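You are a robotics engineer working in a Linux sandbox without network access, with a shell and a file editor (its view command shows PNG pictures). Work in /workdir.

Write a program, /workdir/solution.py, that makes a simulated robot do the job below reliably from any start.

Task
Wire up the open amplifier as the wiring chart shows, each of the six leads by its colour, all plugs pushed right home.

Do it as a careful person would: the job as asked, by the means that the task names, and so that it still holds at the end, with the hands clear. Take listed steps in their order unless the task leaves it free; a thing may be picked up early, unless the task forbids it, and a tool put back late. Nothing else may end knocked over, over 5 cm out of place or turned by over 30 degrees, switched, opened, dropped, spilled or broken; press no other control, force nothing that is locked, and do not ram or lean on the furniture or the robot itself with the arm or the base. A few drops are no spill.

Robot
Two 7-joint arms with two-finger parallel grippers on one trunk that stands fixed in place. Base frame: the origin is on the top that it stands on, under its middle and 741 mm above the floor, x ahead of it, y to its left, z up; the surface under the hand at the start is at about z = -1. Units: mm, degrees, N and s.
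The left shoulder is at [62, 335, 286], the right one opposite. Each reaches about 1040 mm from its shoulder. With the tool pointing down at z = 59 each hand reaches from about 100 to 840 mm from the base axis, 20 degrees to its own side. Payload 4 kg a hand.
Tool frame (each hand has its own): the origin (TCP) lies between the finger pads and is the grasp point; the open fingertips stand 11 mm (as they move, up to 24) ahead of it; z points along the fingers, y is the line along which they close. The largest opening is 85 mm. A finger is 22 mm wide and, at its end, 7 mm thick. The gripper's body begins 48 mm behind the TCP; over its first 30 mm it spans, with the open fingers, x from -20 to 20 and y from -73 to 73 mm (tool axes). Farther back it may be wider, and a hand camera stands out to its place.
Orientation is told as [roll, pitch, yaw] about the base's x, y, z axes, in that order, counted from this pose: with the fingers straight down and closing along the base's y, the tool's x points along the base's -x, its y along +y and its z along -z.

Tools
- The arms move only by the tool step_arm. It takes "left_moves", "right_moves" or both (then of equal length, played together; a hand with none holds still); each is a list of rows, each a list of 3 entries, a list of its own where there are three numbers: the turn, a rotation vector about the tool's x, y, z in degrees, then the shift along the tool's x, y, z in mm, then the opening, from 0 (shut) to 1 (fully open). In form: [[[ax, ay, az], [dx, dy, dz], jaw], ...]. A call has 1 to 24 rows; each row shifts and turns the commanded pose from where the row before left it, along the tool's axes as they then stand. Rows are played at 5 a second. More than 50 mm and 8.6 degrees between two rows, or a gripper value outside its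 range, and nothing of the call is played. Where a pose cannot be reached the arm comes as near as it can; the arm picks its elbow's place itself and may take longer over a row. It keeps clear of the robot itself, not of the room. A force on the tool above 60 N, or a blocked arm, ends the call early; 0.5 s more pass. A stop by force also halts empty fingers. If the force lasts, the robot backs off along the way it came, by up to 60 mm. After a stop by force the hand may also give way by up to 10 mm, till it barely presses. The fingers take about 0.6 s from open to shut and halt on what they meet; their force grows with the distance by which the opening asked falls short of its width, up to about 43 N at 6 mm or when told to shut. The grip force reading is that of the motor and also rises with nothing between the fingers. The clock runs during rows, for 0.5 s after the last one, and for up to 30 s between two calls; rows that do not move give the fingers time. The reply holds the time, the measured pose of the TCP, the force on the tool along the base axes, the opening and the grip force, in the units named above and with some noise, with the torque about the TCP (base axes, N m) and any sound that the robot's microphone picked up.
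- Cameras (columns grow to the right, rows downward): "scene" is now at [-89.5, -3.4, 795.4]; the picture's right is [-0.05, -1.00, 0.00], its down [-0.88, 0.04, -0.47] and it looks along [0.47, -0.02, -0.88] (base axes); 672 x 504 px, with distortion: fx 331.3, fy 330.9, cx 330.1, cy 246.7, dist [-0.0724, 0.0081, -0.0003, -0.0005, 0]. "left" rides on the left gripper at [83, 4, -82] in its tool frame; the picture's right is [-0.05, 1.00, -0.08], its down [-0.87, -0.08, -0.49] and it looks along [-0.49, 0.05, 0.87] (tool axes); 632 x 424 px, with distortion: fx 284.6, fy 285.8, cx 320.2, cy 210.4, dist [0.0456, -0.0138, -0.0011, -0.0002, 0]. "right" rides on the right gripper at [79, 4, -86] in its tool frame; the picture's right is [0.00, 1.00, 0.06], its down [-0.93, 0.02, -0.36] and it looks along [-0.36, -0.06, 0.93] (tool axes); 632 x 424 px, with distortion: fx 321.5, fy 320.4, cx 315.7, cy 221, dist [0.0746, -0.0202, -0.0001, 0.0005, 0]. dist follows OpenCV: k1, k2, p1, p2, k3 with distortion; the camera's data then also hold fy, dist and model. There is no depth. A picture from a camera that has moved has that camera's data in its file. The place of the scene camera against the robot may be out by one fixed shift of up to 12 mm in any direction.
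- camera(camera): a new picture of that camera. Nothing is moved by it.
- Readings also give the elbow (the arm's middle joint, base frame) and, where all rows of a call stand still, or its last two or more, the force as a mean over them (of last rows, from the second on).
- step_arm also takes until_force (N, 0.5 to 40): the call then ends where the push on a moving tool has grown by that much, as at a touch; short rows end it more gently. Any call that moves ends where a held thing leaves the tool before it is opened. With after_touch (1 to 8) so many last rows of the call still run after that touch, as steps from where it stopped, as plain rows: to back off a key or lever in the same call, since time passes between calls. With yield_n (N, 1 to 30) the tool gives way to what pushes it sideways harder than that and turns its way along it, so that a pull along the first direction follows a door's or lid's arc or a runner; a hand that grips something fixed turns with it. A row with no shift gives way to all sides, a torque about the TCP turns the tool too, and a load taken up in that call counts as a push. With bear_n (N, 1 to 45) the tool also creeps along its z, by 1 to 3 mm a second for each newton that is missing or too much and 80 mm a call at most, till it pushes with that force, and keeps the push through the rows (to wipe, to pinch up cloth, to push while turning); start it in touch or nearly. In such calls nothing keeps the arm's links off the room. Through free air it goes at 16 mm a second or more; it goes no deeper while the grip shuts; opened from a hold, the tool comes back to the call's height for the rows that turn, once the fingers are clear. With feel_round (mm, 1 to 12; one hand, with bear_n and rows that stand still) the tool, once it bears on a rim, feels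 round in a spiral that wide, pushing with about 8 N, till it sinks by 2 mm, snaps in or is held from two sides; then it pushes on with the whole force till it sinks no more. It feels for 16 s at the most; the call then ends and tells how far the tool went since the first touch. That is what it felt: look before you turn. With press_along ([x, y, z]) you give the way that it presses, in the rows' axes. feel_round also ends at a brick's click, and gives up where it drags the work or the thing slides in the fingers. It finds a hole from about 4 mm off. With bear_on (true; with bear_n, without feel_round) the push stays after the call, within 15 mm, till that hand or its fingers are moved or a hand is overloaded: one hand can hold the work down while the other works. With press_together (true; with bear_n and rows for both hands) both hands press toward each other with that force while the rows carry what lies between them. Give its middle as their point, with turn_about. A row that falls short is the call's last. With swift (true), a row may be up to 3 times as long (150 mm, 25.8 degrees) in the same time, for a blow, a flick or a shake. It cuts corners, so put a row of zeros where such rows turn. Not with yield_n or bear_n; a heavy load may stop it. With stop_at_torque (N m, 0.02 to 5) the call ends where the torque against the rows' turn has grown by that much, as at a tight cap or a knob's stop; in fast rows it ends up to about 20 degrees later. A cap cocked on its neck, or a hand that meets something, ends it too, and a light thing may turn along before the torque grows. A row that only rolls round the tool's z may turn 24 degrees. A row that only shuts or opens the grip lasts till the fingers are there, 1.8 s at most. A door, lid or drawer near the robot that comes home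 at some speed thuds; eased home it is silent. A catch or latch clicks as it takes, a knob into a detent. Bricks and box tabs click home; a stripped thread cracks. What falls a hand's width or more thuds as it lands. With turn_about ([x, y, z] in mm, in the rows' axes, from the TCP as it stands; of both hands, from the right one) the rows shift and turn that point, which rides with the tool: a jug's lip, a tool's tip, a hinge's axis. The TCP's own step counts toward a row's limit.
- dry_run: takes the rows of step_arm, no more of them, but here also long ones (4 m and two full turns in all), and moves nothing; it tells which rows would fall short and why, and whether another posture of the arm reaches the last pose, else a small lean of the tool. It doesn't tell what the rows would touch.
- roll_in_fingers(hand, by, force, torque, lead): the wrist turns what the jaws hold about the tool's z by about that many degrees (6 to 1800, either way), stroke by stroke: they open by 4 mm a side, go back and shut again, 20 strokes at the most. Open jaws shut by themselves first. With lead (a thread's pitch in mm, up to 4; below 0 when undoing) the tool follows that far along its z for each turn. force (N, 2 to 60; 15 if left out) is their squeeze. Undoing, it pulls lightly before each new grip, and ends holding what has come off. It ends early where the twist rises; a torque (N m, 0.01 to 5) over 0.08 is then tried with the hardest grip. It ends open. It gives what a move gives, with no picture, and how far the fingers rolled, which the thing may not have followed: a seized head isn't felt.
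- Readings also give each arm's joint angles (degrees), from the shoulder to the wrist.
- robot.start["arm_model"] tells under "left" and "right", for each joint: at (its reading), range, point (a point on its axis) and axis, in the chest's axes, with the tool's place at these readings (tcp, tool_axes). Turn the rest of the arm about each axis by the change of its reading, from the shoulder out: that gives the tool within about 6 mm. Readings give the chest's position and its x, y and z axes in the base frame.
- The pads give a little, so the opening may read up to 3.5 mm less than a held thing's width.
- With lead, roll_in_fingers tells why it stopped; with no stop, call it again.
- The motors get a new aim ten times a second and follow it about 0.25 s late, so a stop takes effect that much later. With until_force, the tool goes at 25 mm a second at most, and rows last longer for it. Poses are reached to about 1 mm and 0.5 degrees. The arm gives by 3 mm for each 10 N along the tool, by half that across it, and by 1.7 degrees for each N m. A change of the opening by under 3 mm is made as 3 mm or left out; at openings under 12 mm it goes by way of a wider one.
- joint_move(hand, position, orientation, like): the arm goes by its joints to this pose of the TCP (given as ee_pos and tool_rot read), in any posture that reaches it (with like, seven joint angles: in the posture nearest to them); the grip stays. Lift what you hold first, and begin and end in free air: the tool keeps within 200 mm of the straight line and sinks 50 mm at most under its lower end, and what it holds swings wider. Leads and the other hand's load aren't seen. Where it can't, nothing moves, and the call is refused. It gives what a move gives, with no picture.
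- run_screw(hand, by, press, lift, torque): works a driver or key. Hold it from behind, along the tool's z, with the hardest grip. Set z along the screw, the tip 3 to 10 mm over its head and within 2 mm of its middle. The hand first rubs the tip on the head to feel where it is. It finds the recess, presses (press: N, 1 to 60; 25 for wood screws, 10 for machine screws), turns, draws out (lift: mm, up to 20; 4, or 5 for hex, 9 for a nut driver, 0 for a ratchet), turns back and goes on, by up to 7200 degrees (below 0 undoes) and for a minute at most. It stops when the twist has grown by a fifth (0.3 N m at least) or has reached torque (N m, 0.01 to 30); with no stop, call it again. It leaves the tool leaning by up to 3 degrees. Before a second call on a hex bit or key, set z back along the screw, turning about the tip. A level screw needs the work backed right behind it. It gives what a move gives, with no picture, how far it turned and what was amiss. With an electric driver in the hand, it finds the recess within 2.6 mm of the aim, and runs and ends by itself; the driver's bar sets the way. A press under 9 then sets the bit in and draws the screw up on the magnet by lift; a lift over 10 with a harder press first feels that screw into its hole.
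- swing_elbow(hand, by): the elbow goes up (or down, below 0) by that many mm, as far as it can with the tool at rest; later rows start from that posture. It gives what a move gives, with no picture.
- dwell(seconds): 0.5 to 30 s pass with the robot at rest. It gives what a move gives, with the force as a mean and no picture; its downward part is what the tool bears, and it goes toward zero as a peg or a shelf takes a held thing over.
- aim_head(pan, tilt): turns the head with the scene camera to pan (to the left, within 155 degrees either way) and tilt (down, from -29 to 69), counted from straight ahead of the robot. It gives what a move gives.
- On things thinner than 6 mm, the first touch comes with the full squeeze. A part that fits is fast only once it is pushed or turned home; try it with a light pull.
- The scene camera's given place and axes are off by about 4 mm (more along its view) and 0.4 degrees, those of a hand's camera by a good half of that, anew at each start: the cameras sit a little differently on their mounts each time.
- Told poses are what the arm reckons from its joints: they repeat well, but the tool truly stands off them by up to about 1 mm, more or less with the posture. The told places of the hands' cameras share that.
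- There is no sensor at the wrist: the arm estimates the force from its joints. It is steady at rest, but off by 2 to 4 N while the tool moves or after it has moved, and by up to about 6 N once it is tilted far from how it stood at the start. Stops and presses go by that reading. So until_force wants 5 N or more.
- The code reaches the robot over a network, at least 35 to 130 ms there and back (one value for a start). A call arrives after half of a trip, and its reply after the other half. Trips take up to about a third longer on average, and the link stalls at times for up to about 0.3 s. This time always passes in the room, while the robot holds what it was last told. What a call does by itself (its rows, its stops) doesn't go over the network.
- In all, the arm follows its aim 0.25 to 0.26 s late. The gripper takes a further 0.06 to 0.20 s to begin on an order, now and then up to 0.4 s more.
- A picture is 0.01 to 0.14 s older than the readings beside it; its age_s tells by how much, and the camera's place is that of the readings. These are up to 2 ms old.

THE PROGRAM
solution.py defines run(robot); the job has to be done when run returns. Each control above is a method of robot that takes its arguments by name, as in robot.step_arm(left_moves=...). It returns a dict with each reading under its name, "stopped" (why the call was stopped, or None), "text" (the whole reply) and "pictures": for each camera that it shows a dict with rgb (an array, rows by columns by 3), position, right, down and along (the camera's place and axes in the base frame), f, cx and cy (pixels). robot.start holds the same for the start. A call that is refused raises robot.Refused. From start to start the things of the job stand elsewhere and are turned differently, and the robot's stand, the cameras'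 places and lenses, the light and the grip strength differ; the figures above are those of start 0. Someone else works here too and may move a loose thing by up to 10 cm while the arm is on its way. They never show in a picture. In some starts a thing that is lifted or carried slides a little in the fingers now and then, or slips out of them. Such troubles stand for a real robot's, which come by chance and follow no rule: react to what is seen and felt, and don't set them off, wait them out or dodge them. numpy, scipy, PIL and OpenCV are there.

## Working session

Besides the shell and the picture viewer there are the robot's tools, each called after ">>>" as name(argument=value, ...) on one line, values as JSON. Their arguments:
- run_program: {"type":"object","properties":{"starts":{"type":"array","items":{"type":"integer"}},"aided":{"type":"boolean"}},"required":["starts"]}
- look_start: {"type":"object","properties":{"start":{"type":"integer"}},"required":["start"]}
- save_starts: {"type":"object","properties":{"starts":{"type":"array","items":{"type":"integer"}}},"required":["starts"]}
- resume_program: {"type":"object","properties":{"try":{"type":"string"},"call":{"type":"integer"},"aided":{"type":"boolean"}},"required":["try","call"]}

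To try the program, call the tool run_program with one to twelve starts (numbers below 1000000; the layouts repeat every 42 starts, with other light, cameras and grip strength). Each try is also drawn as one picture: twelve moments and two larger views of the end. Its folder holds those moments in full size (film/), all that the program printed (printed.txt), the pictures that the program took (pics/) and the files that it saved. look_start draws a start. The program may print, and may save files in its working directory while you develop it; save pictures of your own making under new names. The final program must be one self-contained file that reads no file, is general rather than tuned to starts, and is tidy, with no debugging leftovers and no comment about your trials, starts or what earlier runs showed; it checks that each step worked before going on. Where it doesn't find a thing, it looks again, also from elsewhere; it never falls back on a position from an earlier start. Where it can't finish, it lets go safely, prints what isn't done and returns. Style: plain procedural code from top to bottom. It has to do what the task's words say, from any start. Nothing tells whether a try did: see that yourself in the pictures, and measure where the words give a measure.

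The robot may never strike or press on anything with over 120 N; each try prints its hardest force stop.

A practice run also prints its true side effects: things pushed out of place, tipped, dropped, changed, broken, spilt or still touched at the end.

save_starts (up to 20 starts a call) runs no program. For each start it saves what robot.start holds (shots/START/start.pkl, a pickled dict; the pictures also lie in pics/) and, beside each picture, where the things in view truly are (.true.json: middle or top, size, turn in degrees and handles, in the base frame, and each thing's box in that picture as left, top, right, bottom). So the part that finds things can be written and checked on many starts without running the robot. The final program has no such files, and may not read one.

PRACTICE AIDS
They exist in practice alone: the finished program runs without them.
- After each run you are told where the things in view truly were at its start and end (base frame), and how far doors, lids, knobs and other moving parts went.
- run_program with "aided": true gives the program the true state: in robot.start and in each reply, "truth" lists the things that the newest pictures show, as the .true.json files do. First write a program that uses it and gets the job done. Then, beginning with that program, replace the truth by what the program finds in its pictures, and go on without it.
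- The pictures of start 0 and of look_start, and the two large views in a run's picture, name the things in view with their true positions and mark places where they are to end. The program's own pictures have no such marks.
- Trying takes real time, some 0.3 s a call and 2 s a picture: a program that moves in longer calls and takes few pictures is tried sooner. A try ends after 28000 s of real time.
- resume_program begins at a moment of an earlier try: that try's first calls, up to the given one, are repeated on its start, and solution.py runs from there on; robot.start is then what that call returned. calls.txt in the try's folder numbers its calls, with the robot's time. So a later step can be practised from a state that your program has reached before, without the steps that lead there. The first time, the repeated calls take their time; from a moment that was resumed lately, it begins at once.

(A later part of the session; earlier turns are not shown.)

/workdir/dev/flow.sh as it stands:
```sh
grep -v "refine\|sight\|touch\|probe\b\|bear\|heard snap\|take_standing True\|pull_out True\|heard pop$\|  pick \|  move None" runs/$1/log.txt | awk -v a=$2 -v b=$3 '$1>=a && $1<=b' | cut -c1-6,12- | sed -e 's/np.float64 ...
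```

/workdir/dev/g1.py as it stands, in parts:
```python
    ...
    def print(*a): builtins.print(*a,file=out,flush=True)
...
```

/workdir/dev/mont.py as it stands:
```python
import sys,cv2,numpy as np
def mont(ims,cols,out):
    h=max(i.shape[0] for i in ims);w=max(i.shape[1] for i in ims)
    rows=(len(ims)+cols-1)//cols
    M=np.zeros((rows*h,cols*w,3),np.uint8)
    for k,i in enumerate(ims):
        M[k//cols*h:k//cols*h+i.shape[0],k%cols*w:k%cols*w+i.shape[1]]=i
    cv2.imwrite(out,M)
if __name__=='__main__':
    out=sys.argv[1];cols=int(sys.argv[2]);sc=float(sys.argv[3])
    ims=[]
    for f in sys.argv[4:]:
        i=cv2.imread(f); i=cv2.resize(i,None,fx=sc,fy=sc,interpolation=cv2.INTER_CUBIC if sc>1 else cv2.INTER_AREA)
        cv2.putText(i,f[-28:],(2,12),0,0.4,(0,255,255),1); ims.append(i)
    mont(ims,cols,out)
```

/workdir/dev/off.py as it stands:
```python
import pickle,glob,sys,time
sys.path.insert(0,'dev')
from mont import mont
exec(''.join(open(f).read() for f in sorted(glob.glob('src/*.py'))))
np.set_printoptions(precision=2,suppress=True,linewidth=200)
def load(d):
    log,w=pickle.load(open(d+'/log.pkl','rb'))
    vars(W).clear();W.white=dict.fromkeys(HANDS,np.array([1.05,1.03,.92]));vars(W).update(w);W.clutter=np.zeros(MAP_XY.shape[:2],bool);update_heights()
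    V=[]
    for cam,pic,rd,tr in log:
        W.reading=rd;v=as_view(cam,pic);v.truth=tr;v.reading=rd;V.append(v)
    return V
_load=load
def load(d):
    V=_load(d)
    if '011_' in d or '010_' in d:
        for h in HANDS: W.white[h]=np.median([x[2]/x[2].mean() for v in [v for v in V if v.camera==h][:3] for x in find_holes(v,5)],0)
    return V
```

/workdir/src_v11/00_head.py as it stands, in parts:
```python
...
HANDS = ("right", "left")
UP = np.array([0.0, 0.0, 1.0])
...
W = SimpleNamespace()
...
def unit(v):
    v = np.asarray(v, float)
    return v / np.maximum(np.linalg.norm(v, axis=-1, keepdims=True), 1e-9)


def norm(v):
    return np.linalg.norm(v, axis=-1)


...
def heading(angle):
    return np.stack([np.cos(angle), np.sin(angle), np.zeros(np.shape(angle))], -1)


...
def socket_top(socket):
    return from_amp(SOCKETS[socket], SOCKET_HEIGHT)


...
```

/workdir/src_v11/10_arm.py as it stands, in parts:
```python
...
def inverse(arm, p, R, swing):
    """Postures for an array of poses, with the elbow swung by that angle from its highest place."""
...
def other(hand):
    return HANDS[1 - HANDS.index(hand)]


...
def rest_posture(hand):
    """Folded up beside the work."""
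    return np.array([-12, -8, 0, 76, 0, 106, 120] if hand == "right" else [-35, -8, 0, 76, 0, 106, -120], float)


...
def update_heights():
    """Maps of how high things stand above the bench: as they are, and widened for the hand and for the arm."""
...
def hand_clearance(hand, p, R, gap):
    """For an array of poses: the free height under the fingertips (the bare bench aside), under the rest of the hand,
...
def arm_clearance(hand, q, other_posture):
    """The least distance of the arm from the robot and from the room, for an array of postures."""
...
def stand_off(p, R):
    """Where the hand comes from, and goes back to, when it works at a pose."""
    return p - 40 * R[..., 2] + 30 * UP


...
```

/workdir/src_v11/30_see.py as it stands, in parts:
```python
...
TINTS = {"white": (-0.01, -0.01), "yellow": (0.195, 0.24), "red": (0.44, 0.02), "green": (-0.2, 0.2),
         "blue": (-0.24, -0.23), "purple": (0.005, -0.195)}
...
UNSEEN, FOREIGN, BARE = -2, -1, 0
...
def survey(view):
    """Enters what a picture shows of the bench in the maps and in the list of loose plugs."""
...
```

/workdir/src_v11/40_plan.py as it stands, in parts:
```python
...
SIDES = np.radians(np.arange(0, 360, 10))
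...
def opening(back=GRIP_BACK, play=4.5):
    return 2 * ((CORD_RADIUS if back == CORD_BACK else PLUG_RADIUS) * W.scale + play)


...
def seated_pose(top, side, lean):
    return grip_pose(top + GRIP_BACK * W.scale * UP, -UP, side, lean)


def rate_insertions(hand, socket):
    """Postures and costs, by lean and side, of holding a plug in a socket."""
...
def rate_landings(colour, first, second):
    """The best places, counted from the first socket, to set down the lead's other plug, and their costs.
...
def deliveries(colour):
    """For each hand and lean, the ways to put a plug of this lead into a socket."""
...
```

View /tmp/m.png

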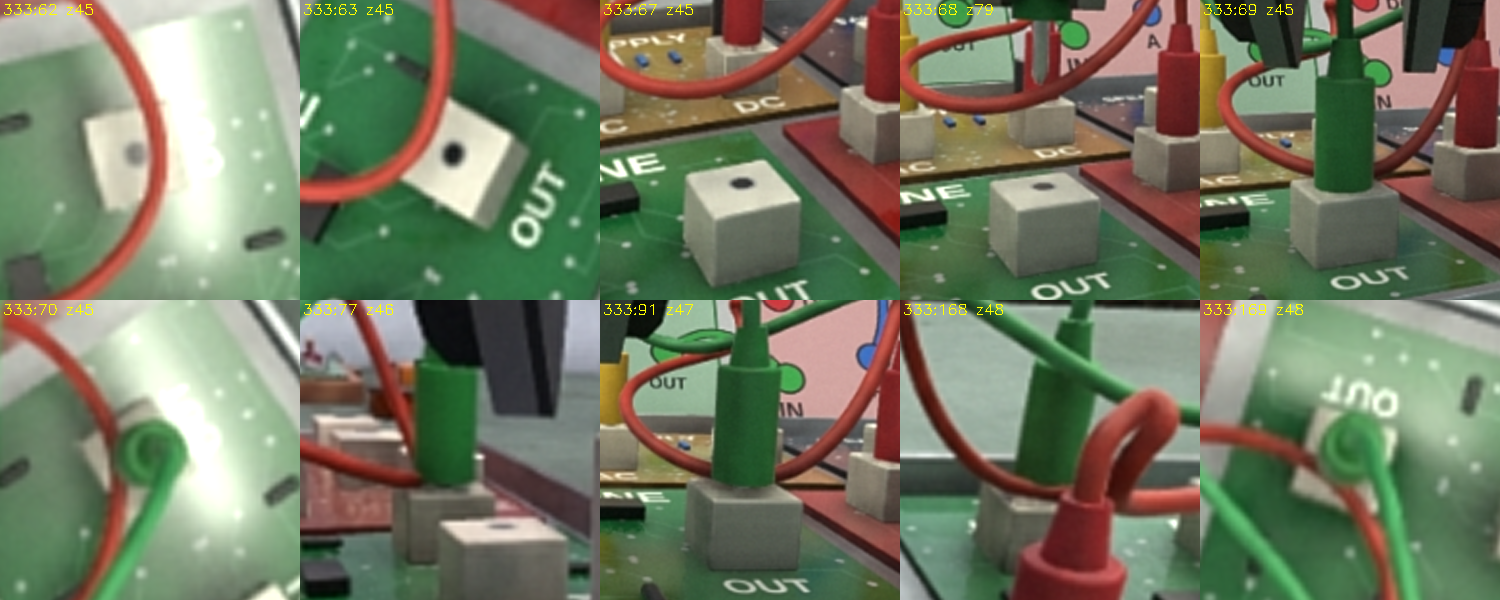

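```bash
cd /workdir && sh dev/flow.sh 038_start327 0 1075 190 | grep -v "finish\|GAP\|LEFT" ; sh dev/flow.sh 038_start327 2380 2500 190 | grep -v "no view"
```

```text
 66 no view left [106.5 338.7 21.8]
 73 study True [309.8 258.6] -3.06 -7.77 0.987 [([ 2.4,2 ,-0.3]),([ 0.1,-1.1,2.9])] {'white': 2,'yellow': 2,'red': 2,'green': 2,'blue': 2,'purple': 2}
 73 order ['yellow','white','red','green','blue','purple']
 110 find yellow pick #13 ['[138 469 -1] h-65 t0 s1.80','[104 493 -1] h-18 t0 s1.70'] [([105,493,-2],90),([138,469,-2],90)]
 135 take_up [ 4.1 -0 33.3] tip 1.06 ([138,469,-2],90) call 39
 135 route sock 8 side -50 way (168,177) [ 27 47 -0 102 15 69 12] 16.6 rank 0/15
 197 PUSH 8 True left probes 1 shoulder 0 lean 50 tip 1.06 call 75
 223 PULL ('left',8,(55),(32.69526909072627))
 223 find yellow pull #20 ['[180 354 5] h-155 t39 s1.79'] [([180,354,6],51)]
 241 route sock 8 side -30 way (-156,236) [ 18 45 0 102 7 68 7] 17.5 rank 0/21
 311 PUSH 8 True left probes 1 shoulder 0 lean 55 tip 1.06 call 137
 335 PULL ('left',8,(45),(32.73242582392655))
 335 find yellow pull #28 ['[186 264 4] h-116 t33 s1.50'] [([186,264,5],54)]
 351 route sock 8 side -80 way (96,177) [ 41 47 0 111 29 64 15] 17.6 rank 0/9
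 412 PUSH 8 True left probes 1 shoulder 0 lean 45 tip 1.06 call 193
 433 PULL ('left',8,(45),(36.83397464617032))
 433 find yellow pull #36 ['[241 431 5] h165 t35 s1.79'] [([241,431,5],54)]
 449 route sock 8 side -80 way (59,177) [ 41 47 0 111 29 64 15] 21.8 rank 0/12
 514 PUSH 8 True left probes 1 shoulder 0 lean 45 tip 1.06 call 252
 535 PULL ('left',8,(45),(36.80724346376334))
 535 find yellow pull #43 ['[415 437 -1] h108 t0 s1.80'] [([415,439,-1],90)]
 552 route sock 8 side -50 way (168,177) [28 51 0 98 16 75 12] 21.8 rank 0/8
 616 PUSH 8 True left probes 1 shoulder 0 lean 45 tip 1.06 call 309
 637 PULL ('left',8,(55),(37.738766348366696))
 637 find yellow pull #50 ['[173 336 5] h-154 t36 s1.77'] [([173,336,6],52)]
 655 route sock 8 side -19 way (96,177) [ 14 46 -0 101 4 69 4] 22.5 rank 0/15
 728 PUSH 8 True left probes 3 shoulder 0 lean 55 tip 1.06 call 377
 752 PULL ('left',8,(55),(37.69214418083823))
 752 find yellow pull #57 ['[389 427 4] h129 t30 s1.66'] [([388,427,4],59),([338,282,47],3)]
 762 route sock 8 side -19 way (-156,236) [ 14 46 -0 101 4 69 4] 22.6 rank 0/12
 831 PUSH 8 True left probes 1 shoulder 0 lean 55 tip 1.06 call 434
 860 PULL ('left',8,(55),(38.61960632496491))
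 860 find yellow pull #64 ['[182 198 4] h167 t29 s1.21'] [([181,199,3],61),([338,282,46],0)]
 872 route sock 8 side -19 way (132,236) [ 14 46 -0 101 4 69 4] 23.5 rank 0/10
 943 PUSH 8 True left probes 1 shoulder 0 lean 55 tip 1.06 call 492
 957 no view left [225 408.1 -1.5]
 957 no view right [225 408.1 -1.5]
 957 no view left [225 408.1 -1.5]
 957 no view right [225 408.1 -1.5]
 961 no view left [106.5 338.7 -1.5]
 961 no view right [106.5 338.7 -1.5]
 964 PULL ('right',8,(55),(41.28239699697306))
 964 find yellow pull #71 [] [([203,367,6],49)]
 996 route sock 8 side -149 way (-72,207) [78 50 0 90 60 29 81] 26.3 rank 0/13
 999 pull_out False 6.8
 1017 no view left [106.5 338.7 -1.5]
 1017 no view right [106.5 338.7 -1.5]
 1025 DRAG None
 1040 DRAG None
 1050 DRAG None
 1050 find yellow None #81 ['[200 361 4] h99 t35 s1.55'] [([200,362,5],55),([336,316,27],89)]
 1070 find white pick #84 ['[285 499 -1] h-70 t0 s1.70','[327 562 -1] h-43 t0 s1.67'] [([286,497,-1],90),([329,559,-2],90)]
 2393 DRAG None
 2393 find yellow None #174 ['[202 365 -1] h116 t0 s1.71'] [([199,363,4],58),([336,316,27],89)]
 2401 DRAG None
 2424 DRAG None
 2445 DRAG None
 2445 find yellow None #181 ['[201 365 -1] h116 t0 s1.73'] [([199,363,4],58),([336,316,27],89)]
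 2452 END {0: 'white',1: 'white',4: 'red',9: 'red',2: 'green',3: 'green',5: 'blue',10: 'blue',6: 'purple',11: 'purple'}
```

```bash
cd /workdir && sh dev/flow.sh 038_start302 0 1660 180 | grep -v "finish\|GAP\|LEFT\|no view\|felt\|take_up"
```

```text
 78 study True [313.2 441.1] 3.67 -2.36 1.072 [([-2.9,1.6,-1.9]),([-1.7,-0.2,1.4])] {'white': 2,'yellow': 2,'red': 2,'green': 2,'blue': 2,'purple': 2}
 78 order ['red','green','yellow','blue','purple','white']
 127 find red pick #14 ['[124 214 4] h96 t0 s1.80','[227 203 4] h58 t0 s1.80'] [([124,215,4],90),([229,204,4],90)]
 142 route sock 4 side 20 way (156,257) [-17 48 -0 102 -2 75 -1] 8.2 rank 0/15
 221 PUSH 4 True left probes 1 shoulder 0 lean 45 tip 1 call 78
 245 find red pick #21 ['[107 449 7] h169 t9 s1.80'] [([286,389,57],0),([105,449,6],80)]
 260 route sock 9 side 50 way False [-31 48 0 97 -13 74 -11] 0 rank 0/21
 303 PUSH 9 True left probes 1 shoulder 0 lean 50 tip 5.09 call 133
 320 LOOP? 3 red False #27-27
 342 find green pick #29 ['[285 152 4] h135 t0 s1.80','[324 173 4] h125 t0 s1.80'] [([283,154,4],90),([322,176,4],89)]
 363 route sock 2 side 90 way (168,257) [-62 44 0 116 -22 64 -10] 12.8 rank 0/8
 458 PUSH 2 True left probes 1 shoulder 0 lean 45 tip 0.67 call 193
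 482 move ('left','[ 96 449 9] h162 t21 s1.80','back 12 lean -25 flip -1 cost 25.7',([106.4,556.6,24.8]))
 482 PULL ('left',2,(45),(32.60919907129582))
 482 find green move #36 ['[ 96 449 9] h162 t21 s1.80'] [([92,449,7],69),([248,447,54],0)]
 534 move ('left','[114 550 6] h134 t7 s1.79','back 12 lean -20 flip 1 cost 19.9',([103 ,563.3,24.7]))
 534 PULL ('left',2,(45),(30.947036909133654))
 534 find green move #39 ['[114 550 6] h134 t7 s1.79'] [([112,552,5],82),([248,447,54],0)]
 582 move ('left','[116 544 5] h129 t4 s1.79','back 12 lean -20 flip 1 cost 23.1',([105.7,557.8,24.7]))
 582 PULL ('left',2,(45),(29.447036909133654))
 582 find green move #42 ['[116 544 5] h129 t4 s1.79'] [([114,547,5],84),([248,447,54],0)]
 628 move ('left','[114 549 5] h132 t4 s1.79','back 1 lean -20 flip 1 cost 29.7',([121.5,548.5,24.7]))
 628 PULL ('left',2,(45),(27.947036909133654))
 628 find green pull #45 ['[114 549 5] h132 t4 s1.79'] [([111,551,5],84),([248,447,54],0)]
 644 dry left hand would fall short: row 12 (row 12: joint 6 at its end (1 is at the shoulder); short by 5 mm and 8 degrees; another posture of the arm reaches the last pose)
 644 route sock 2 side 90 way (168,257) [-62 44 0 116 -22 64 -10] 17.4 rank 0/14
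 720 PUSH 2 True left probes 1 shoulder 0 lean 45 tip 0.72 call 313
 743 PULL ('left',2,(45),(33.487887904911695))
 743 find green pull #52 ['[ 99 451 6] h142 t4 s1.76'] [([95,454,5],84),([248,447,54],0)]
 758 route sock 3 side 90 way (144,257) [-59 42 0 126 -26 56 -8] 18.4 rank 0/11
 839 PUSH 3 True left probes 1 shoulder 0 lean 45 tip 0.72 call 373
 864 PULL ('right',3,(50),(38.86568607538473))
 864 find green pull #61 ['[120 428 5] h121 t3 s1.77'] [([118,431,5],84),([239,386,54],1)]
 894 route sock 3 side -80 way (-120,257) [ 67 52 -0 85 -70 22 -85] 19.9 rank 0/7
 1007 PUSH 3 False right probes 1 shoulder 1 lean 50 tip 0.72 call 477
 1022 STAND ASIDE [196.8 155.9 43.1]
 1048 find green pick #70 ['[176 259 4] h69 t0 s1.80','[244 170 4] h165 t0 s1.59'] [([177,262,4],90),([240,171,4],90)]
 1078 route sock 2 side 20 way (108,257) [-26 40 0 113 4 62 3] 21.3 rank 0/26
 1161 STOP step_arm stopped in row 1 (left hand): the held thing left the tool; the commanded pose is now the measured one
 1175 PUSH 2 True left probes 1 shoulder 0 lean 55 tip 0.77 call 551
 1197 PULL ('left',2,(50),(39.685687440471995))
 1197 find green pull #77 ['[180 574 4] h89 t0 s1.72'] [([180,577,4],90),([248,447,55],0)]
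 1217 route sock 3 side 70 way (-84,257) [-46 39 -0 123 -18 57 -9] 22.2 rank 0/21
 1298 PUSH 3 True left probes 1 shoulder 0 lean 50 tip 0.77 call 611
 1330 move ('right','[241 221 10] h-53 t31 s1.80','back 12 lean 0 flip -1 cost 17.9',([297.7,211.9,22.4]))
 1330 PULL ('left',3,(40),(40.72293204737716))
 1330 find green move #87 ['[241 221 10] h-53 t31 s1.80'] [([243,219,11],59),([239,386,54],1)]
 1374 move ('right','[297 218 8] h-78 t18 s1.79','back 12 lean 0 flip -1 cost 19.5',([299.5,205.6,22.4]))
 1374 PULL ('left',3,(40),(39.22293204737716))
 1374 find green move #90 ['[297 218 8] h-78 t18 s1.79'] [([298,215,7],74),([239,386,54],1)]
 1412 move ('left','[298 214 8] h-86 t16 s1.79','back 12 lean -20 flip 1 cost 21.6',([298.1,197.3,24.7]))
 1412 PULL ('left',3,(40),(37.722932047377164))
 1412 find green move #93 ['[298 214 8] h-86 t16 s1.79'] [([298,211,6],74),([239,386,54],1)]
 1467 move ('right','[297 214 8] h-89 t16 s1.80','back 1 lean 20 flip -1 cost 27.6',([268.3,194.6,24.7]))
 1467 PULL ('left',3,(40),(36.222932047377164))
 1467 find green move #97 ['[297 214 8] h-89 t16 s1.80'] [([297,211,7],74),([239,386,54],1)]
 1519 move ('right','[269 206 7] h-103 t12 s1.80','back 39 lean 20 flip -1 cost 42.6',([173.6,268.4,24.7]))
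 1519 PULL ('left',3,(40),(34.722932047377164))
 1519 find green pull #100 ['[269 206 7] h-103 t12 s1.80'] [([269,203,6],78),([239,386,54],1)]
 1542 route sock 3 side -69 way (-120,257) [ 35 45 0 130 33 54 4] 21.1 rank 0/12
 1624 PUSH 3 True left probes 1 shoulder 0 lean 40 tip 4.54 call 767
 1650 move ('left','[131 590 4] h-55 t0 s1.80','back 12 lean 20 flip -1 cost 30.2',([235.5,731.7,24.7]))
 1650 find yellow pick #109 ['[ 58 591 4] h-83 t0 s1.80','[131 590 4] h-55 t0 s1.80'] [([58,590,4],90),([132,589,4],90)]
```

```bash
cd /workdir && cat > dev/t50.py <<'E'
exec(open('dev/off.py').read())
def start_state(run,nlast=12):
    V=load('runs/'+run);W.seated={};W.tried_sides=[];W.tried_landings=[];W.tried_grips=[];W.plugs=[];W.vain_steps={c:[] for c in TINTS}
    import re
    m=re.search(r'study True \[\s*(\S+)\s+(\S+)\s*\] (\S+)',open('runs/'+run+'/log.txt').read());W.amp_middle=np.array([float(m[1]),float(m[2])]);W.amp_yaw=np.radians(float(m[3]))
    W.ground[:]=UNSEEN;update_heights()
    for v in V[3:nlast]: survey(v)
    update_heights();W.reading=V[nlast].reading
    return V
if __name__=='__main__':
    V=start_state(sys.argv[1]);c=sys.argv[2]
    print(W.arm['left'].low,W.arm['left'].high,W.arm['left'].lengths)
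    for s in W.wiring[c]:
        for h in HANDS:
            q,cost=rate_insertions(h,s);print(s,h,cost.min(1),np.degrees(SIDES[cost.argmin(1)]))
        L,lc=rate_landings(c,s,sum(W.wiring[c])-s)
        print(' landings',[(int(np.degrees(np.arctan2(l[1],l[0]))),int(norm(l)),round(float(x),1)) for l,x in zip(L,lc)][:14])
    o=deliveries(c)
    for s in W.wiring[c]:
        for h in HANDS:
            a=sorted([x for b in o[h] for x in b if x.socket==s],key=lambda x:x.cost)[:1]
            print(s,h,[(round(x.cost,1),x.lean,x.landing) for x in a])
    im=np.zeros(W.ground.shape+(3,),np.uint8);pal={UNSEEN:(0,0,0),FOREIGN:(90,90,90),BARE:(40,70,40),1:(255,255,255),2:(0,255,255),3:(0,0,255),4:(0,255,0),5:(255,100,0),6:(255,0,255)}
    for k,v in pal.items(): im[W.ground==k]=v
    im[W.heights[0]>0]=np.clip(W.heights[0][W.heights[0]>0,None]+80,0,255)*[1,.7,.7]
    cv2.imwrite('/tmp/m.png',cv2.resize(im[100:480,300:850][::-1,::-1],None,fx=1.6,fy=1.6,interpolation=cv2.INTER_NEAREST))
E
python dev/t50.py 038_start327 yellow
```

```text
[-168. -119. -168.   18. -168. -111. -168.] [168. 119. 168. 141. 168. 111. 168.] [420.75 314.31 309.5 ]
7 right [2.65 0.73 0.04 0.   0.   1.67 3.33] [220. 220. 220. 220. 220. 210. 190.]
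7 left [inf inf inf inf inf inf inf] [0. 0. 0. 0. 0. 0. 0.]
 landings [(108, 236, 8.2), (108, 207, 8.3), (108, 177, 8.5), (96, 236, 9.8), (96, 177, 9.8), (96, 207, 10.1), (119, 236, 10.2), (119, 207, 10.5), (119, 177, 10.9), (132, 236, 11.1), (132, 207, 11.7), (132, 177, 12.3), (72, 177, 12.3), (72, 207, 12.5)]
8 right [2.26 0.58 0.   0.   0.   1.67 3.33] [290. 290. 230. 220. 210. 200. 150.]
8 left [2.36 0.66 0.   0.   0.   1.67 3.33] [ 90. 250. 250.  60.  50.   0.   0.]
 landings [(168, 177, 16.6), (180, 177, 17.1), (-167, 177, 17.2), (156, 177, 17.4), (96, 177, 17.5), (-167, 207, 17.5), (-156, 236, 17.5), (-167, 236, 17.6), (119, 236, 17.6), (156, 207, 17.7), (108, 236, 17.9), (108, 177, 18.0), (-156, 207, 18.1), (144, 236, 18.1)]
7 right []
7 left []
8 right [(np.float64(16.7), np.float64(55.0), array([-173.77,   36.94,    0.  ]))]
8 left [(np.float64(16.6), np.float64(50.0), array([-173.77,   36.94,    0.  ]))]
```

View /tmp/m.png

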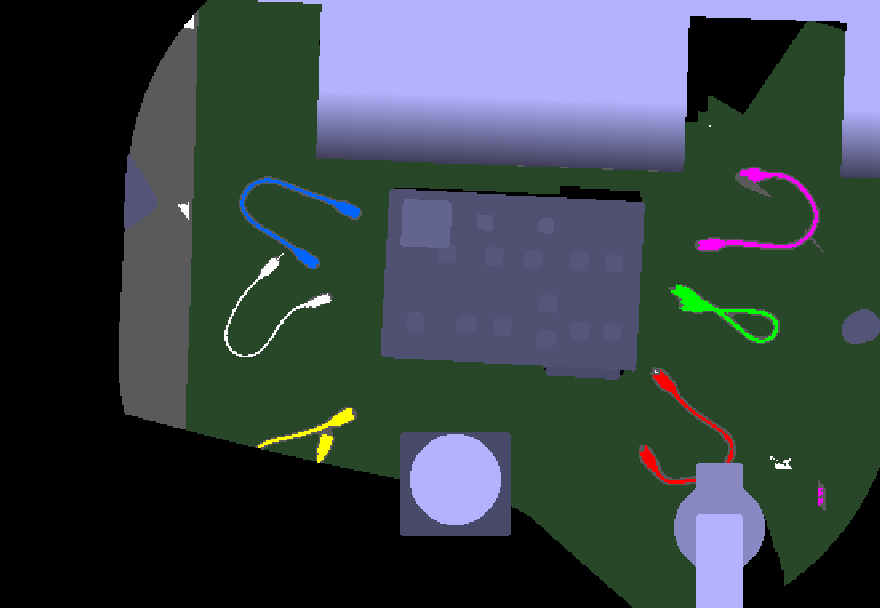

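```bash
cd /workdir && cat > dev/t51.py <<'E'
__name__='x'
exec(open('dev/t50.py').read())
V=start_state(sys.argv[1]);h=sys.argv[2];arm=W.arm[h]
def why(h,p,R):
    arm=W.arm[h];out=[]
    for sw in (0,.35,-.35,.7,-.7,1.05,-1.05):
        q=inverse(arm,p[None],R[None],sw);room=np.minimum(q-arm.low,arm.high-q)[0]
        out.append('j%d'%(room.argmin()+1) if room.min()<0 else 'cl' if arm_clearance(h,q,rest_posture(other(h)))[0]<8 else 'ok')
    t,b,_=hand_clearance(h,p[None],R[None],opening())
    return ' '.join(out)+' t%d b%d'%(min(t[0],99),b[0])+' '+str(inverse(arm,p[None],R[None],0)[0].round().astype(int))
for s in map(int,sys.argv[3:]):
  for side in range(0,360,20):
    p,R=seated_pose(socket_top(s),heading(np.radians(side)),45)
    print(s,side,why(h,p,R),'| off',why(h,stand_off(p,R),R)[:20])
E
python dev/t51.py 038_start327 left 7; python dev/t51.py 038_start302 left 2 3
```

```text
7 0 cl cl cl cl cl cl cl t-17 b-28 [-1 53  0 91  1 81  1] | off cl cl cl cl ok cl ok
7 20 cl cl cl cl cl cl cl t-13 b-31 [-10  53   0  93  -7  79  -6] | off cl cl ok cl ok cl ok
7 40 ok ok ok ok ok ok ok t-17 b7 [-19  51   0  97 -15  75 -11] | off ok ok ok ok ok ok ok
7 60 ok ok ok ok ok ok ok t-17 b7 [-28  49   0 105 -23  69 -15] | off ok ok ok ok ok ok ok
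7 80 ok ok ok ok ok ok ok t-17 b7 [-37  46   0 115 -34  60 -15] | off ok ok ok ok ok ok ok
7 100 ok ok ok ok ok ok ok t-17 b7 [-45  43   0 127 -48  51 -10] | off ok ok ok ok ok ok ok
7 120 ok ok ok ok ok ok ok t-17 b7 [-53  42   0 140 -69  44   3] | off ok ok ok ok ok ok ok
7 140 j4 j4 j4 j4 j4 j4 j4 t-9 b27 [ -59   46    0  155 -103   46   30] | off j4 j4 j4 j4 j4 j4 j4
7 160 j4 j4 j4 j4 j4 j4 j4 t-5 b27 [ -58   68    0  171 -135   77   60] | off j4 j4 j4 j4 j4 j4 j4
7 180 j4 j4 j4 j4 j4 j4 j4 t7 b27 [ -14   71    0  171 -170  106   13] | off j4 j4 j4 j4 j4 j4 j4
7 200 j4 j4 j4 j4 j4 j4 j4 t7 b27 [ 50  69   0 171 138  81 -55] | off j4 j4 j4 j4 j4 j4 j4
7 220 j4 j4 j4 j4 j4 j4 j4 t11 b27 [ 55  49   0 158 111  49 -37] | off j4 j4 j4 j4 j4 j4 j4
7 240 j4 j4 j4 j4 j4 j4 j4 t-1 b19 [ 50  43   0 143  75  43  -8] | off ok ok ok cl ok cl ok
7 260 ok ok ok ok ok ok ok t-5 b19 [ 43  43   0 129  51  49   8] | off ok ok ok ok ok cl ok
7 280 ok ok ok ok ok ok ok t-13 b12 [ 35  45   0 117  36  58  15] | off ok ok ok ok ok ok ok
7 300 ok ok ok ok ok ok ok t-17 b18 [ 26  48   0 107  26  67  15] | off ok ok ok ok ok ok ok
7 320 ok ok ok cl ok cl ok t-17 b-3 [17 51  0 99 17 74 12] | off ok ok ok ok ok ok ok
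7 340 cl cl cl cl cl cl cl t-17 b-34 [ 8 52  0 93  9 79  7] | off cl cl cl cl ok cl ok
2 0 ok ok ok ok ok ok ok t9 b28 [-15  46   0 108  12  70   7] | off ok ok ok ok ok ok ok
2 20 ok ok ok ok ok ok ok t9 b12 [-26  47   0 105   4  73   3] | off ok ok ok ok ok ok ok
2 40 ok ok ok ok ok ok ok t9 b-2 [-36  47   0 104  -3  73  -2] | off ok ok ok ok ok ok ok
2 60 ok ok ok ok ok ok ok t9 b-2 [-46  47   0 107 -10  71  -6] | off ok ok ok ok ok ok ok
2 80 ok ok ok ok ok ok ok t9 b28 [-57  45   0 112 -18  66 -10] | off ok ok ok ok ok ok ok
2 100 ok ok ok ok ok ok ok t5 b28 [-67  43   0 120 -26  60 -11] | off ok ok ok ok ok ok ok
2 120 ok ok ok ok ok ok ok t9 b28 [-78  41   0 129 -37  53  -8] | off ok ok ok ok ok ok ok
2 140 ok ok ok ok ok ok ok t9 b29 [-89  40   0 140 -51  45   0] | off ok ok ok ok ok ok ok
2 160 j4 j4 j4 j4 j4 j4 j4 t9 b38 [-100   42    0  153  -76   39   21] | off j4 j4 j4 j4 j4 j4 j4
2 180 j4 j4 j4 j4 j4 j4 j4 t9 b38 [-113   58    0  169 -117   47   67] | off j4 j4 j4 j4 j4 j4 j4
2 200 j4 j4 j4 j4 j4 j4 j4 t5 b-254 [-134   58    0  171 -119   47   71] | off j4 j4 j4 j4 j4 j4 j4
2 220 j4 j4 j4 j4 j4 j4 j4 t9 b-254 [ 80  55   0 171 113  42 -69] | off j4 j4 j4 j4 j4 j4 j4
2 240 j4 j4 j4 j4 j4 j4 j4 t9 b-206 [ 52  63   0 171 123  51 -75] | off j4 j4 j4 j4 j4 j4 j4
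2 260 j4 j4 j4 j4 j4 j4 j4 t9 b28 [ 38  44   0 155  82  39 -27] | off j4 j4 j4 j4 j4 j4 j4
2 280 j4 j4 j4 j4 j4 j4 j4 t9 b19 [ 27  40   0 142  55  43  -3] | off ok ok ok ok ok ok ok
2 300 ok ok ok ok ok ok ok t9 b28 [ 16  41   0 131  39  51   7] | off ok ok ok ok ok ok ok
2 320 ok ok ok ok ok ok ok t9 b19 [  5  43   0 121  28  59  11] | off ok ok ok ok ok ok ok
2 340 ok ok ok ok ok ok ok t9 b12 [ -5  45   0 113  19  65  10] | off ok ok ok ok ok ok ok
3 0 ok ok ok ok ok ok ok t5 b12 [ -8  45   0 112   6  68   3] | off ok ok ok ok ok ok ok
3 20 ok ok ok ok ok ok ok t9 b12 [-19  45   0 111  -1  69   0] | off ok ok ok ok ok ok ok
3 40 ok ok ok ok ok ok ok t12 b19 [-30  45   0 112  -8  67  -4] | off ok ok ok ok ok ok ok
3 60 ok ok ok ok ok ok ok t9 b28 [-41  44   0 116 -15  64  -7] | off ok ok ok ok ok ok ok
3 80 ok ok ok ok ok ok ok t5 b28 [-53  42   0 123 -22  59  -8] | off ok ok ok ok ok ok ok
3 100 ok ok ok ok ok ok ok t5 b28 [-65  41   0 131 -31  52  -6] | off ok ok ok ok ok ok ok
3 120 ok ok ok ok ok ok ok t9 b28 [-77  40   0 140 -43  45   0] | off ok ok ok ok ok ok ok
3 140 j4 j4 j4 j4 j4 j4 j4 t9 b38 [-91  42   0 151 -62  38  16] | off j4 j4 j4 j4 j4 j4 j4
3 160 j4 j4 j4 j4 j4 j4 j4 t9 b38 [-108   51    0  164  -96   34   55] | off j4 j4 j4 j4 j4 j4 j4
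3 180 j4 j4 j4 j4 j4 j4 j4 t5 b-273 [-136   61    0  171 -117   34   87] | off j4 j4 j4 j4 j4 j4 j4
3 200 j4 j4 j4 j4 j4 j4 j4 t9 b-273 [ 151   58    0  171  128    8 -122] | off j4 j4 j4 j4 j4 j4 j4
3 220 j4 j4 j4 j4 j4 j4 j4 t9 b-273 [ 92  62   0 171 119  37 -86] | off j4 j4 j4 j4 j4 j4 j4
3 240 j4 j4 j4 j4 j4 j4 j4 t9 b29 [ 68  48   0 161  86  34 -42] | off j4 j4 j4 j4 j4 j4 j4
3 260 j4 j4 j4 j4 j4 j4 j4 t5 b29 [ 52  41   0 148  56  39 -11] | off j4 j4 j4 j4 j4 j4 j4
3 280 ok ok ok ok ok ok ok t5 b29 [ 39  40   0 138  40  47   2] | off ok ok ok ok ok ok ok
3 300 ok ok ok ok ok ok ok t9 b28 [ 27  41   0 129  29  54   7] | off ok ok ok ok ok ok ok
3 320 ok ok ok ok ok ok ok t12 b19 [ 15  43   0 121  20  60   8] | off ok ok ok ok ok ok ok
3 340 ok ok ok ok ok ok ok t9 b19 [  3  44   0 115  13  65   6] | off ok ok ok ok ok ok ok
```

```bash
cd /workdir && python - <<'E'
import glob,re,os,collections
L=collections.defaultdict(list);A={}
for d in sorted(glob.glob('runs/0[23]*_start*')):
    if not os.path.exists(d+'/log.txt') or d[5:8] in('036','037') or int(d[5:8])<24: continue
    t=open(d+'/log.txt').read();s=int(d.split('start')[1])
    m=re.search(r'study True \[\s*(\S+)\s+(\S+)\s*\]',t)
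    if not m: continue
    A[s%42]=(round(float(m[1])),round(float(m[2])))
    e=re.search(r'END (.*)',t);n=e[1].count(':') if e else -1
    p=collections.Counter(c[0].upper() for c in re.findall(r'find (\w+) pull',t))
    L[s%42].append('%s:%s%s'%(d[6:8],''.join('%s%d'%x for x in p.items()) or '-','' if n==12 else '(F%d)'%n))
for k in sorted(L,key=lambda k:A[k][1]): print(k,A[k],' '.join(L[k]))
E
```

```text
17 (334, -51) 26:-
37 (343, -41) 32:-
13 (321, -29) 26:- 28:-
14 (341, -19) 26:-
1 (370, -16) 30:R2W1(F4)
32 (290, -8) 32:-(F10) 33:- 33:- 34:- 38:-
25 (337, -5) 29:-
23 (272, -3) 29:B1(F-1)
16 (349, 1) 26:Y1(F11) 28:-
38 (237, 8) 32:-
3 (312, 17) 28:-
20 (388, 17) 29:-
4 (338, 18) 30:-(F4)
7 (245, 20) 28:B1 38:G1B1
29 (369, 24) 29:-
5 (375, 25) 26:-
40 (301, 25) 32:-
15 (264, 26) 26:R1B1 28:R1W1
9 (329, 29) 38:-
28 (276, 32) 29:B1
18 (352, 36) 26:Y1 28:-
41 (321, 37) 32:-
0 (356, 38) 25:- 28:- 34:-
19 (331, 38) 26:Y1 28:W1
24 (327, 40) 29:Y1
6 (342, 43) 26:R4G1 28:- 38:P4
21 (336, 48) 29:-
39 (363, 62) 32:- 33:G1 34:- 34:W10(F10) 34:- 35:- 35:W1B1R1 35:- 38:-
22 (387, 64) 29:-
11 (365, 79) 26:- 30:R1W2(F4) 34:-
27 (280, 85) 29:B1(F-1) 33:B1 35:-
30 (365, 103) 29:-
26 (335, 106) 29:B1(F-1) 33:- 35:-
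31 (336, 120) 29:-
36 (312, 202) 32:W1 33:W1
10 (339, 245) 28:W1 38:-
12 (333, 246) 26:W1(F11) 28:Y1R1
33 (310, 259) 32:Y2 32:Y9 33:Y2W1R2 34:Y2 38:Y8(F10)
8 (313, 441) 25:R1(F-1) 26:- 28:R1Y3 30:R2W1(F4) 33:Y1 34:G4Y1P1W2 35:W1(F10) 38:G13Y1P1R4(F10)
```

```bash
cd /workdir && cat > dev/t52.py <<'E'
exec(open('dev/off.py').read())
import re,os
rows=[]
for d in sorted(glob.glob('runs/03[2-58]_*')):
    if not os.path.exists(d+'/log.pkl'): continue
    log,w=pickle.load(open(d+'/log.pkl','rb'));vars(W).update(w);txt=open(d+'/log.txt').read()
    if not any(l[3] for l in log): continue
    for c,(a,b) in W.wiring.items():
        if a not in W.seated or b not in W.seated: continue
        ps=[(float(m[1]),int(m[2]),m.start()) for m in re.finditer(r'^\s*(\d+)\s+\d+\s+PUSH (\d+) True',txt,re.M) if int(m[2]) in(a,b)]
        t,s,pos=ps[-1];side=float(re.findall(r'route sock %d side (\S+)'%s,txt[:pos])[-1])
        A,B=socket_top(a),socket_top(b);u=unit(B-A);n=np.cross(UP,u);seq=[]
        for cam,pic,rd,tr in log:
            for x in tr or []:
                if x['name']==c+' lead' and rd['time']>t+3:
                    e=(np.array(x['centre'])-(A+B)/2)/W.scale;e=np.array([e@n,e@u,e[2]])
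                    if not seq or norm(e-seq[-1])>14: seq.append(e)
        if seq: rows.append((c,d[5:],heading(np.radians(side))@n,seq))
for c in('red','blue','green'):
  for r in rows:
    if r[0]==c: print(c[0],r[1].replace('_start',':'),'%.1f'%r[2],' '.join('%d,%d,%d'%tuple(e) for e in r[3][:6]))
print('flips',sum(any(e[0]*r[3][0][0]<-300 for e in r[3]) for r in rows),len(rows),'away',np.mean([r[2]*r[3][0][0]<0 for r in rows if abs(r[2])>.5]))
E
python dev/t52.py | awk '{printf "%s | ", $0} NR%3==0{print ""}'
```

```text
r 033:152 -1.0 21,-18,32 | r 033:153 -0.9 21,-27,56 18,-24,41 | r 033:158 -1.0 30,20,52 | 
r 033:159 -1.0 -25,-8,74 -28,9,61 -28,10,47 | r 033:162 -0.8 -8,-23,56 | r 033:165 -1.0 36,-12,32 | 
r 033:176 0.9 -21,6,27 | r 033:32 -1.0 6,0,25 | r 034:126 -1.0 13,-16,36 | 
r 034:165 -1.0 31,-13,25 | r 034:176 0.4 18,-20,41 -2,-28,47 3,-27,28 | r 034:207 -0.9 30,-15,77 -19,-2,87 -23,-13,77 -35,-7,58 -36,8,57 -37,6,43 | 
r 034:32 -1.0 27,-7,40 | r 034:39 -1.0 33,-12,38 | r 034:53 -0.9 25,-14,75 5,-9,86 23,-14,76 | 
r 034:75 -1.0 -9,-23,55 | r 035:165 -1.0 36,-1,29 | r 035:207 -0.9 -16,24,47 | 
r 035:218 -1.0 24,20,57 | r 035:236 -1.0 9,-4,83 | r 035:237 -1.0 20,10,17 | 
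r 035:249 -1.0 15,-21,81 20,-5,83 26,-8,69 27,-16,56 26,-6,66 | r 038:300 -1.0 22,10,20 | r 038:301 -1.0 -25,-19,44 | 
r 038:302 -0.8 -33,-15,43 | r 038:303 -1.0 0,-24,46 | r 038:304 -1.0 22,-1,16 | 
r 038:326 -1.0 20,0,24 | r 038:327 -1.0 -19,-12,76 | r 038:333 -1.0 35,-7,34 | 
b 033:152 -1.0 -13,-19,53 | b 033:153 -1.0 28,-18,52 | b 033:158 -1.0 -13,-10,78 | 
b 033:159 -1.0 -14,-16,51 | b 033:162 -1.0 -8,-22,50 | b 033:165 -0.8 30,3,69 | 
b 033:176 -1.0 -9,-18,48 | b 033:32 -1.0 0,-12,82 | b 034:126 -0.9 -6,-14,31 | 
b 034:165 -1.0 4,-4,80 | b 034:176 -1.0 -1,-18,48 | b 034:207 -0.9 33,13,56 | 
b 034:32 -1.0 -4,-12,79 | b 034:39 -1.0 -7,-7,81 5,-4,77 | b 034:53 -1.0 26,-20,61 | 
b 034:75 -0.9 2,-17,28 | b 035:165 -0.9 32,9,62 | b 035:207 -0.7 -1,-25,35 | 
b 035:218 -1.0 34,-6,49 | b 035:236 -1.0 1,-17,27 | b 035:237 -1.0 -15,-16,36 | 
b 035:249 -1.0 8,1,79 | b 038:300 -1.0 35,-10,55 | b 038:301 -1.0 35,-11,47 | 
b 038:302 -1.0 2,-16,29 | b 038:303 -0.8 24,-11,61 | b 038:304 -1.0 32,-12,50 | 
b 038:326 -1.0 0,-24,66 | b 038:327 -1.0 2,-16,27 | b 038:333 -0.1 -9,-12,56 | 
g 033:152 -1.0 19,-14,80 | g 033:153 -1.0 -23,-13,45 | g 033:158 -0.9 27,8,75 | 
g 033:159 -0.8 -31,-10,39 -27,3,37 | g 033:162 -1.0 5,1,31 | g 033:165 -1.0 -7,16,24 | 
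g 033:176 0.1 -4,25,35 | g 033:32 -0.9 34,9,61 | g 034:126 -0.8 29,-12,58 | 
g 034:165 -1.0 32,-16,60 | g 034:176 0.3 4,-16,37 | g 034:207 -1.0 -46,-25,33 -13,17,55 -15,23,33 | 
g 034:32 -0.9 34,9,59 | g 034:39 -1.0 32,-15,57 | g 034:53 -0.6 21,-8,76 | 
g 034:75 -0.8 -23,-10,26 | g 035:165 -1.0 33,-10,61 | g 035:207 -1.0 35,-27,79 24,-21,71 -3,13,29 -45,12,16 | 
g 035:218 -0.3 -35,4,48 | g 035:236 -0.9 17,-13,81 | g 035:237 -1.0 33,-15,43 | 
g 035:249 -1.0 34,0,67 | g 038:300 -1.0 36,-12,66 40,-14,50 | g 038:301 1.0 -3,20,37 | 
g 038:303 -0.9 8,-24,35 | g 038:304 -0.9 31,5,45 | g 038:326 -0.9 35,8,57 | 
g 038:327 -0.9 15,9,78 | g 038:333 -1.0 27,-27,49 21,-37,61 24,-28,49 | flips 2 176 away 0.6948051948051948 | 
```

```bash
cd /workdir && awk '$1>=1830 && $1<=2160' runs/038_start333/log.txt | grep "sight\|touch\|probe \|bear\|PUSH" | cut -c1-6,12-330 | sed 's/,None//g; s/  */ /g'; grep -B22 "PUSH 11 False" runs/038_start300/log.txt | grep "sight\|touch\|probe \|bear\|PUSH\|take_up"| cut -c1-6,12-250 | sed 's/,None//g; s/  */ /g';  grep -B22 "PUSH 3 False" runs/038_start301/log.txt | grep "sight\|touch\|probe \|bear\|PUSH\|take_up"| cut -c1-6,12-250 | sed 's/,None//g; s/  */ /g'
```

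```text
 1834 touch 16 [0.3 5.7 7.3] 10.5 None
 1837 probe [0.1 0.1 5.9] 7.8 None
 1843 bear 21.0 False [0.6 0. 1.7] 21.5 None | 0.1,5.5,8 0.5,4.9,10 0.6,4.8,13 0.6,4.7,15 0.6,4.1,17 0.4,3.3,19 0.6,1.7,21
 1853 touch 14 [-9.9 -0.7 23.9] 5.9 None
 1858 bear 26.0 False [-10.8 1.7 9.3] 1.4 None | 0.5,1.7,0 -9.7,23.8,9 -9.6,23.6,12 -9.6,23.5,16 -9.6,23.5,20 -9.8,23.1,21 -10.8,9.3,1
 1866 PUSH 6 False left probes 1 shoulder 1 lean 40.0 tip 3.48 err None call 941
 1968 sight #145 [0.5 0.5 0.4] [10, 6]
 1969 sight #146 [-0.4 0.1 1.2] [6]
 1974 touch 16 [0. 5. 7.1] 8.4 None
 1977 probe [ 0.2 -0.1 6. ] 5.5 None
 1983 probe [ 1.9 -0.5 6.5] 7.7 None
 1986 probe [-2.2 0.4 5.6] 6.2 None
 1994 bear 21.0 False [-4.3 -0.1 -1.5] 20.9 None | -0.0,5.8,7 -0.1,5.7,10 -0.2,5.6,12 -2.2,5.2,6 -2.2,5.0,9 -2.2,4.9,12 -3.1,4.2,13 -4.3,2.8,13 -4.6,2.5,16 -4.8,2.3,17 -4.9,0.2,18 -4.3,-1.5,19
 2005 touch 14 [-9.6 -0.5 21.7] 5.2 None
 2009 bear 19.0 False [-9.8 -1.2 16.8] 11.6 None | -4.2,-1.6,1 -9.6,21.4,5 -8.9,19.9,7 -9.4,19.2,10 -9.7,17.9,10 -9.8,16.8,10
 2016 PUSH 6 False left probes 3 shoulder 1 lean 45.0 tip 8.29 err None call 1034
 2097 sight #153 [0.6 0.6 0.5] [10, 6]
 2098 sight #154 [0.5 0.6 0.4] [10, 6]
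 2103 touch 16 [-0.1 5.6 7.3] 7.0 None
 2107 probe [-0.3 -0.4 5.6] 6.3 None
 2114 bear 21.0 False [ 0.5 -0.4 1.1] 24.2 None | -0.2,5.5,6 -0.3,5.4,8 -0.6,4.5,9 -0.6,4.1,12 -0.2,3.4,14 0.2,2.4,16 0.4,2.0,18 0.5,1.4,20 0.5,1.1,21
 2126 touch 14 [-11.3 -1. 24.3] 6.2 None
 2150 bear 32.0 False [-14.2 -1.7 19.5] 36.1 None | 0.4,1.1,6 0.4,1.1,0 -10.9,24.2,8 -10.7,24.1,12 -10.5,23.1,14 -10.8,22.5,17 -11.1,22.1,21 -11.1,22.1,25 -11.2,22.0,29 -11.2,21.9,35 -11.3,22.1,15 -11.3,22.1,14 -11.1,22.2,13 -11.2,22.4,12 -11.1,22.4
 2159 PUSH 6 False left probes 1 shoulder 1 lean 55.0 tip 9.43 err None call 1131
 1534 PUSH 6 True right probes 8 shoulder 1 lean 35.0 tip 3.3 err None call 852
 1567 take_up [ 5.8 -0. 32.1] back 19.3 gap 11.9 34.2 tip z 9.72 None call 873
 1583 sight #113 [ 0.2 0. -0. ] [11]
 1585 sight #114 [ 0. 0.2 -0.2] [11]
 1588 touch 16 [ 0.2 4.3 16.2] 3.9 None
 1591 probe [ 0.3 -0.3 16.2] 8.0 None
 1594 probe [ 1.9 0.3 16.1] 5.3 None
 1597 probe [-3. -1. 15.9] 6.3 None
 1600 probe [ 0.9 2. 15.8] 5.5 None
 1603 probe [-1.5 -2.1 15.9] 6.2 None
 1606 probe [ 0.4 -2.2 15.4] 6.6 None
 1611 probe [-2.8 2.3 15.1] 4.3 None
 1616 probe [ 4.4 -0.1 12.6] 1.0 None
 1621 bear 21.0 False [ 4. -0.4 7.8] 18.3 None | 0.4,15.5,11 0.1,15.3,15 -2.7,15.1,8 -2.7,15.1,10 -2.6,15.2,14 4.5,10.3,-1 4.6,8.9,-1 4.3,7.9,1 4.4,8.0,5 4.4,7.9,9 4.5,8.0,12 4.0,7.8,1
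 1631 touch 14 [-6.7 -0.4 14.7] -1.3 None
 1636 PUSH 11 False right probes 8 shoulder 1 lean 45.0 tip 9.72 err None call 940
 1024 take_up [14. 0. 16.3] back 12.5 gap 12.9 39.6 tip z 0.72 ([298.0, -228.0, -3.0], 90) call 464
 1090 take_up [ 1.8 -0. 35.4] back 19.3 gap 12.9 40.2 tip z 2.69 ([379.0, -322.0, -3.0], 90) call 488
 1132 sight #74 [ 2.8 -0.5 0.2] [2, 3, 4, 5, 6]
 1133 sight #75 [ 2.8 -0.3 0.2] [2, 3, 4, 5, 6]
 1137 touch 16 [ 0.2 5.3 12. ] 9.3 ([180.0, -36.0, 57.0], 3)
 1140 probe [-0.1 0.3 11.8] 7.2 ([180.0, -30.0, 57.0], 3)
 1143 probe [ 2.7 0.3 11.7] 6.8 ([182.0, -30.0, 57.0], 4)
 1146 probe [-2. 0.1 11.6] 4.4 ([178.0, -30.0, 57.0], 4)
 1150 probe [ 1.4 2.3 11.3] 5.5 ([181.0, -33.0, 57.0], 4)
 1154 probe [-1.9 -2.4 11.5] 6.3 ([178.0, -28.0, 57.0], 5)
 1157 probe [ 1. -2.7 11.4] 2.6 ([181.0, -27.0, 57.0], 5)
 1160 probe [-1.2 2.8 11.2] 3.8 ([179.0, -33.0, 57.0], 6)
 1164 probe [5.1 0.7 9.4] -1.3 ([185.0, -31.0, 54.0], 9)
 1169 bear 21.0 False [ 6.2 -0. -1.3] 4.1 ([186.0, -30.0, 44.0], 9) | 1.3,11.2,11,5 1.3,11.3,15,5 5.7,7.6,-1,9 6.0,5.9,-2,9 5.8,3.6,-1,9 5.5,2.5,1,9 5.9,0.4,0,9 6.1,-1.1,1,9 6.2,-1.3,4,9
 1179 touch 14 [-10.2 0.7 15.2] -0.9 ([175.0, -24.0, 41.0], 90)
 1184 PUSH 3 False left probes 8 shoulder 1 lean 55.0 tip 2.69 err (array([ 6., 4., 16.]), 3, 91) call 551
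```

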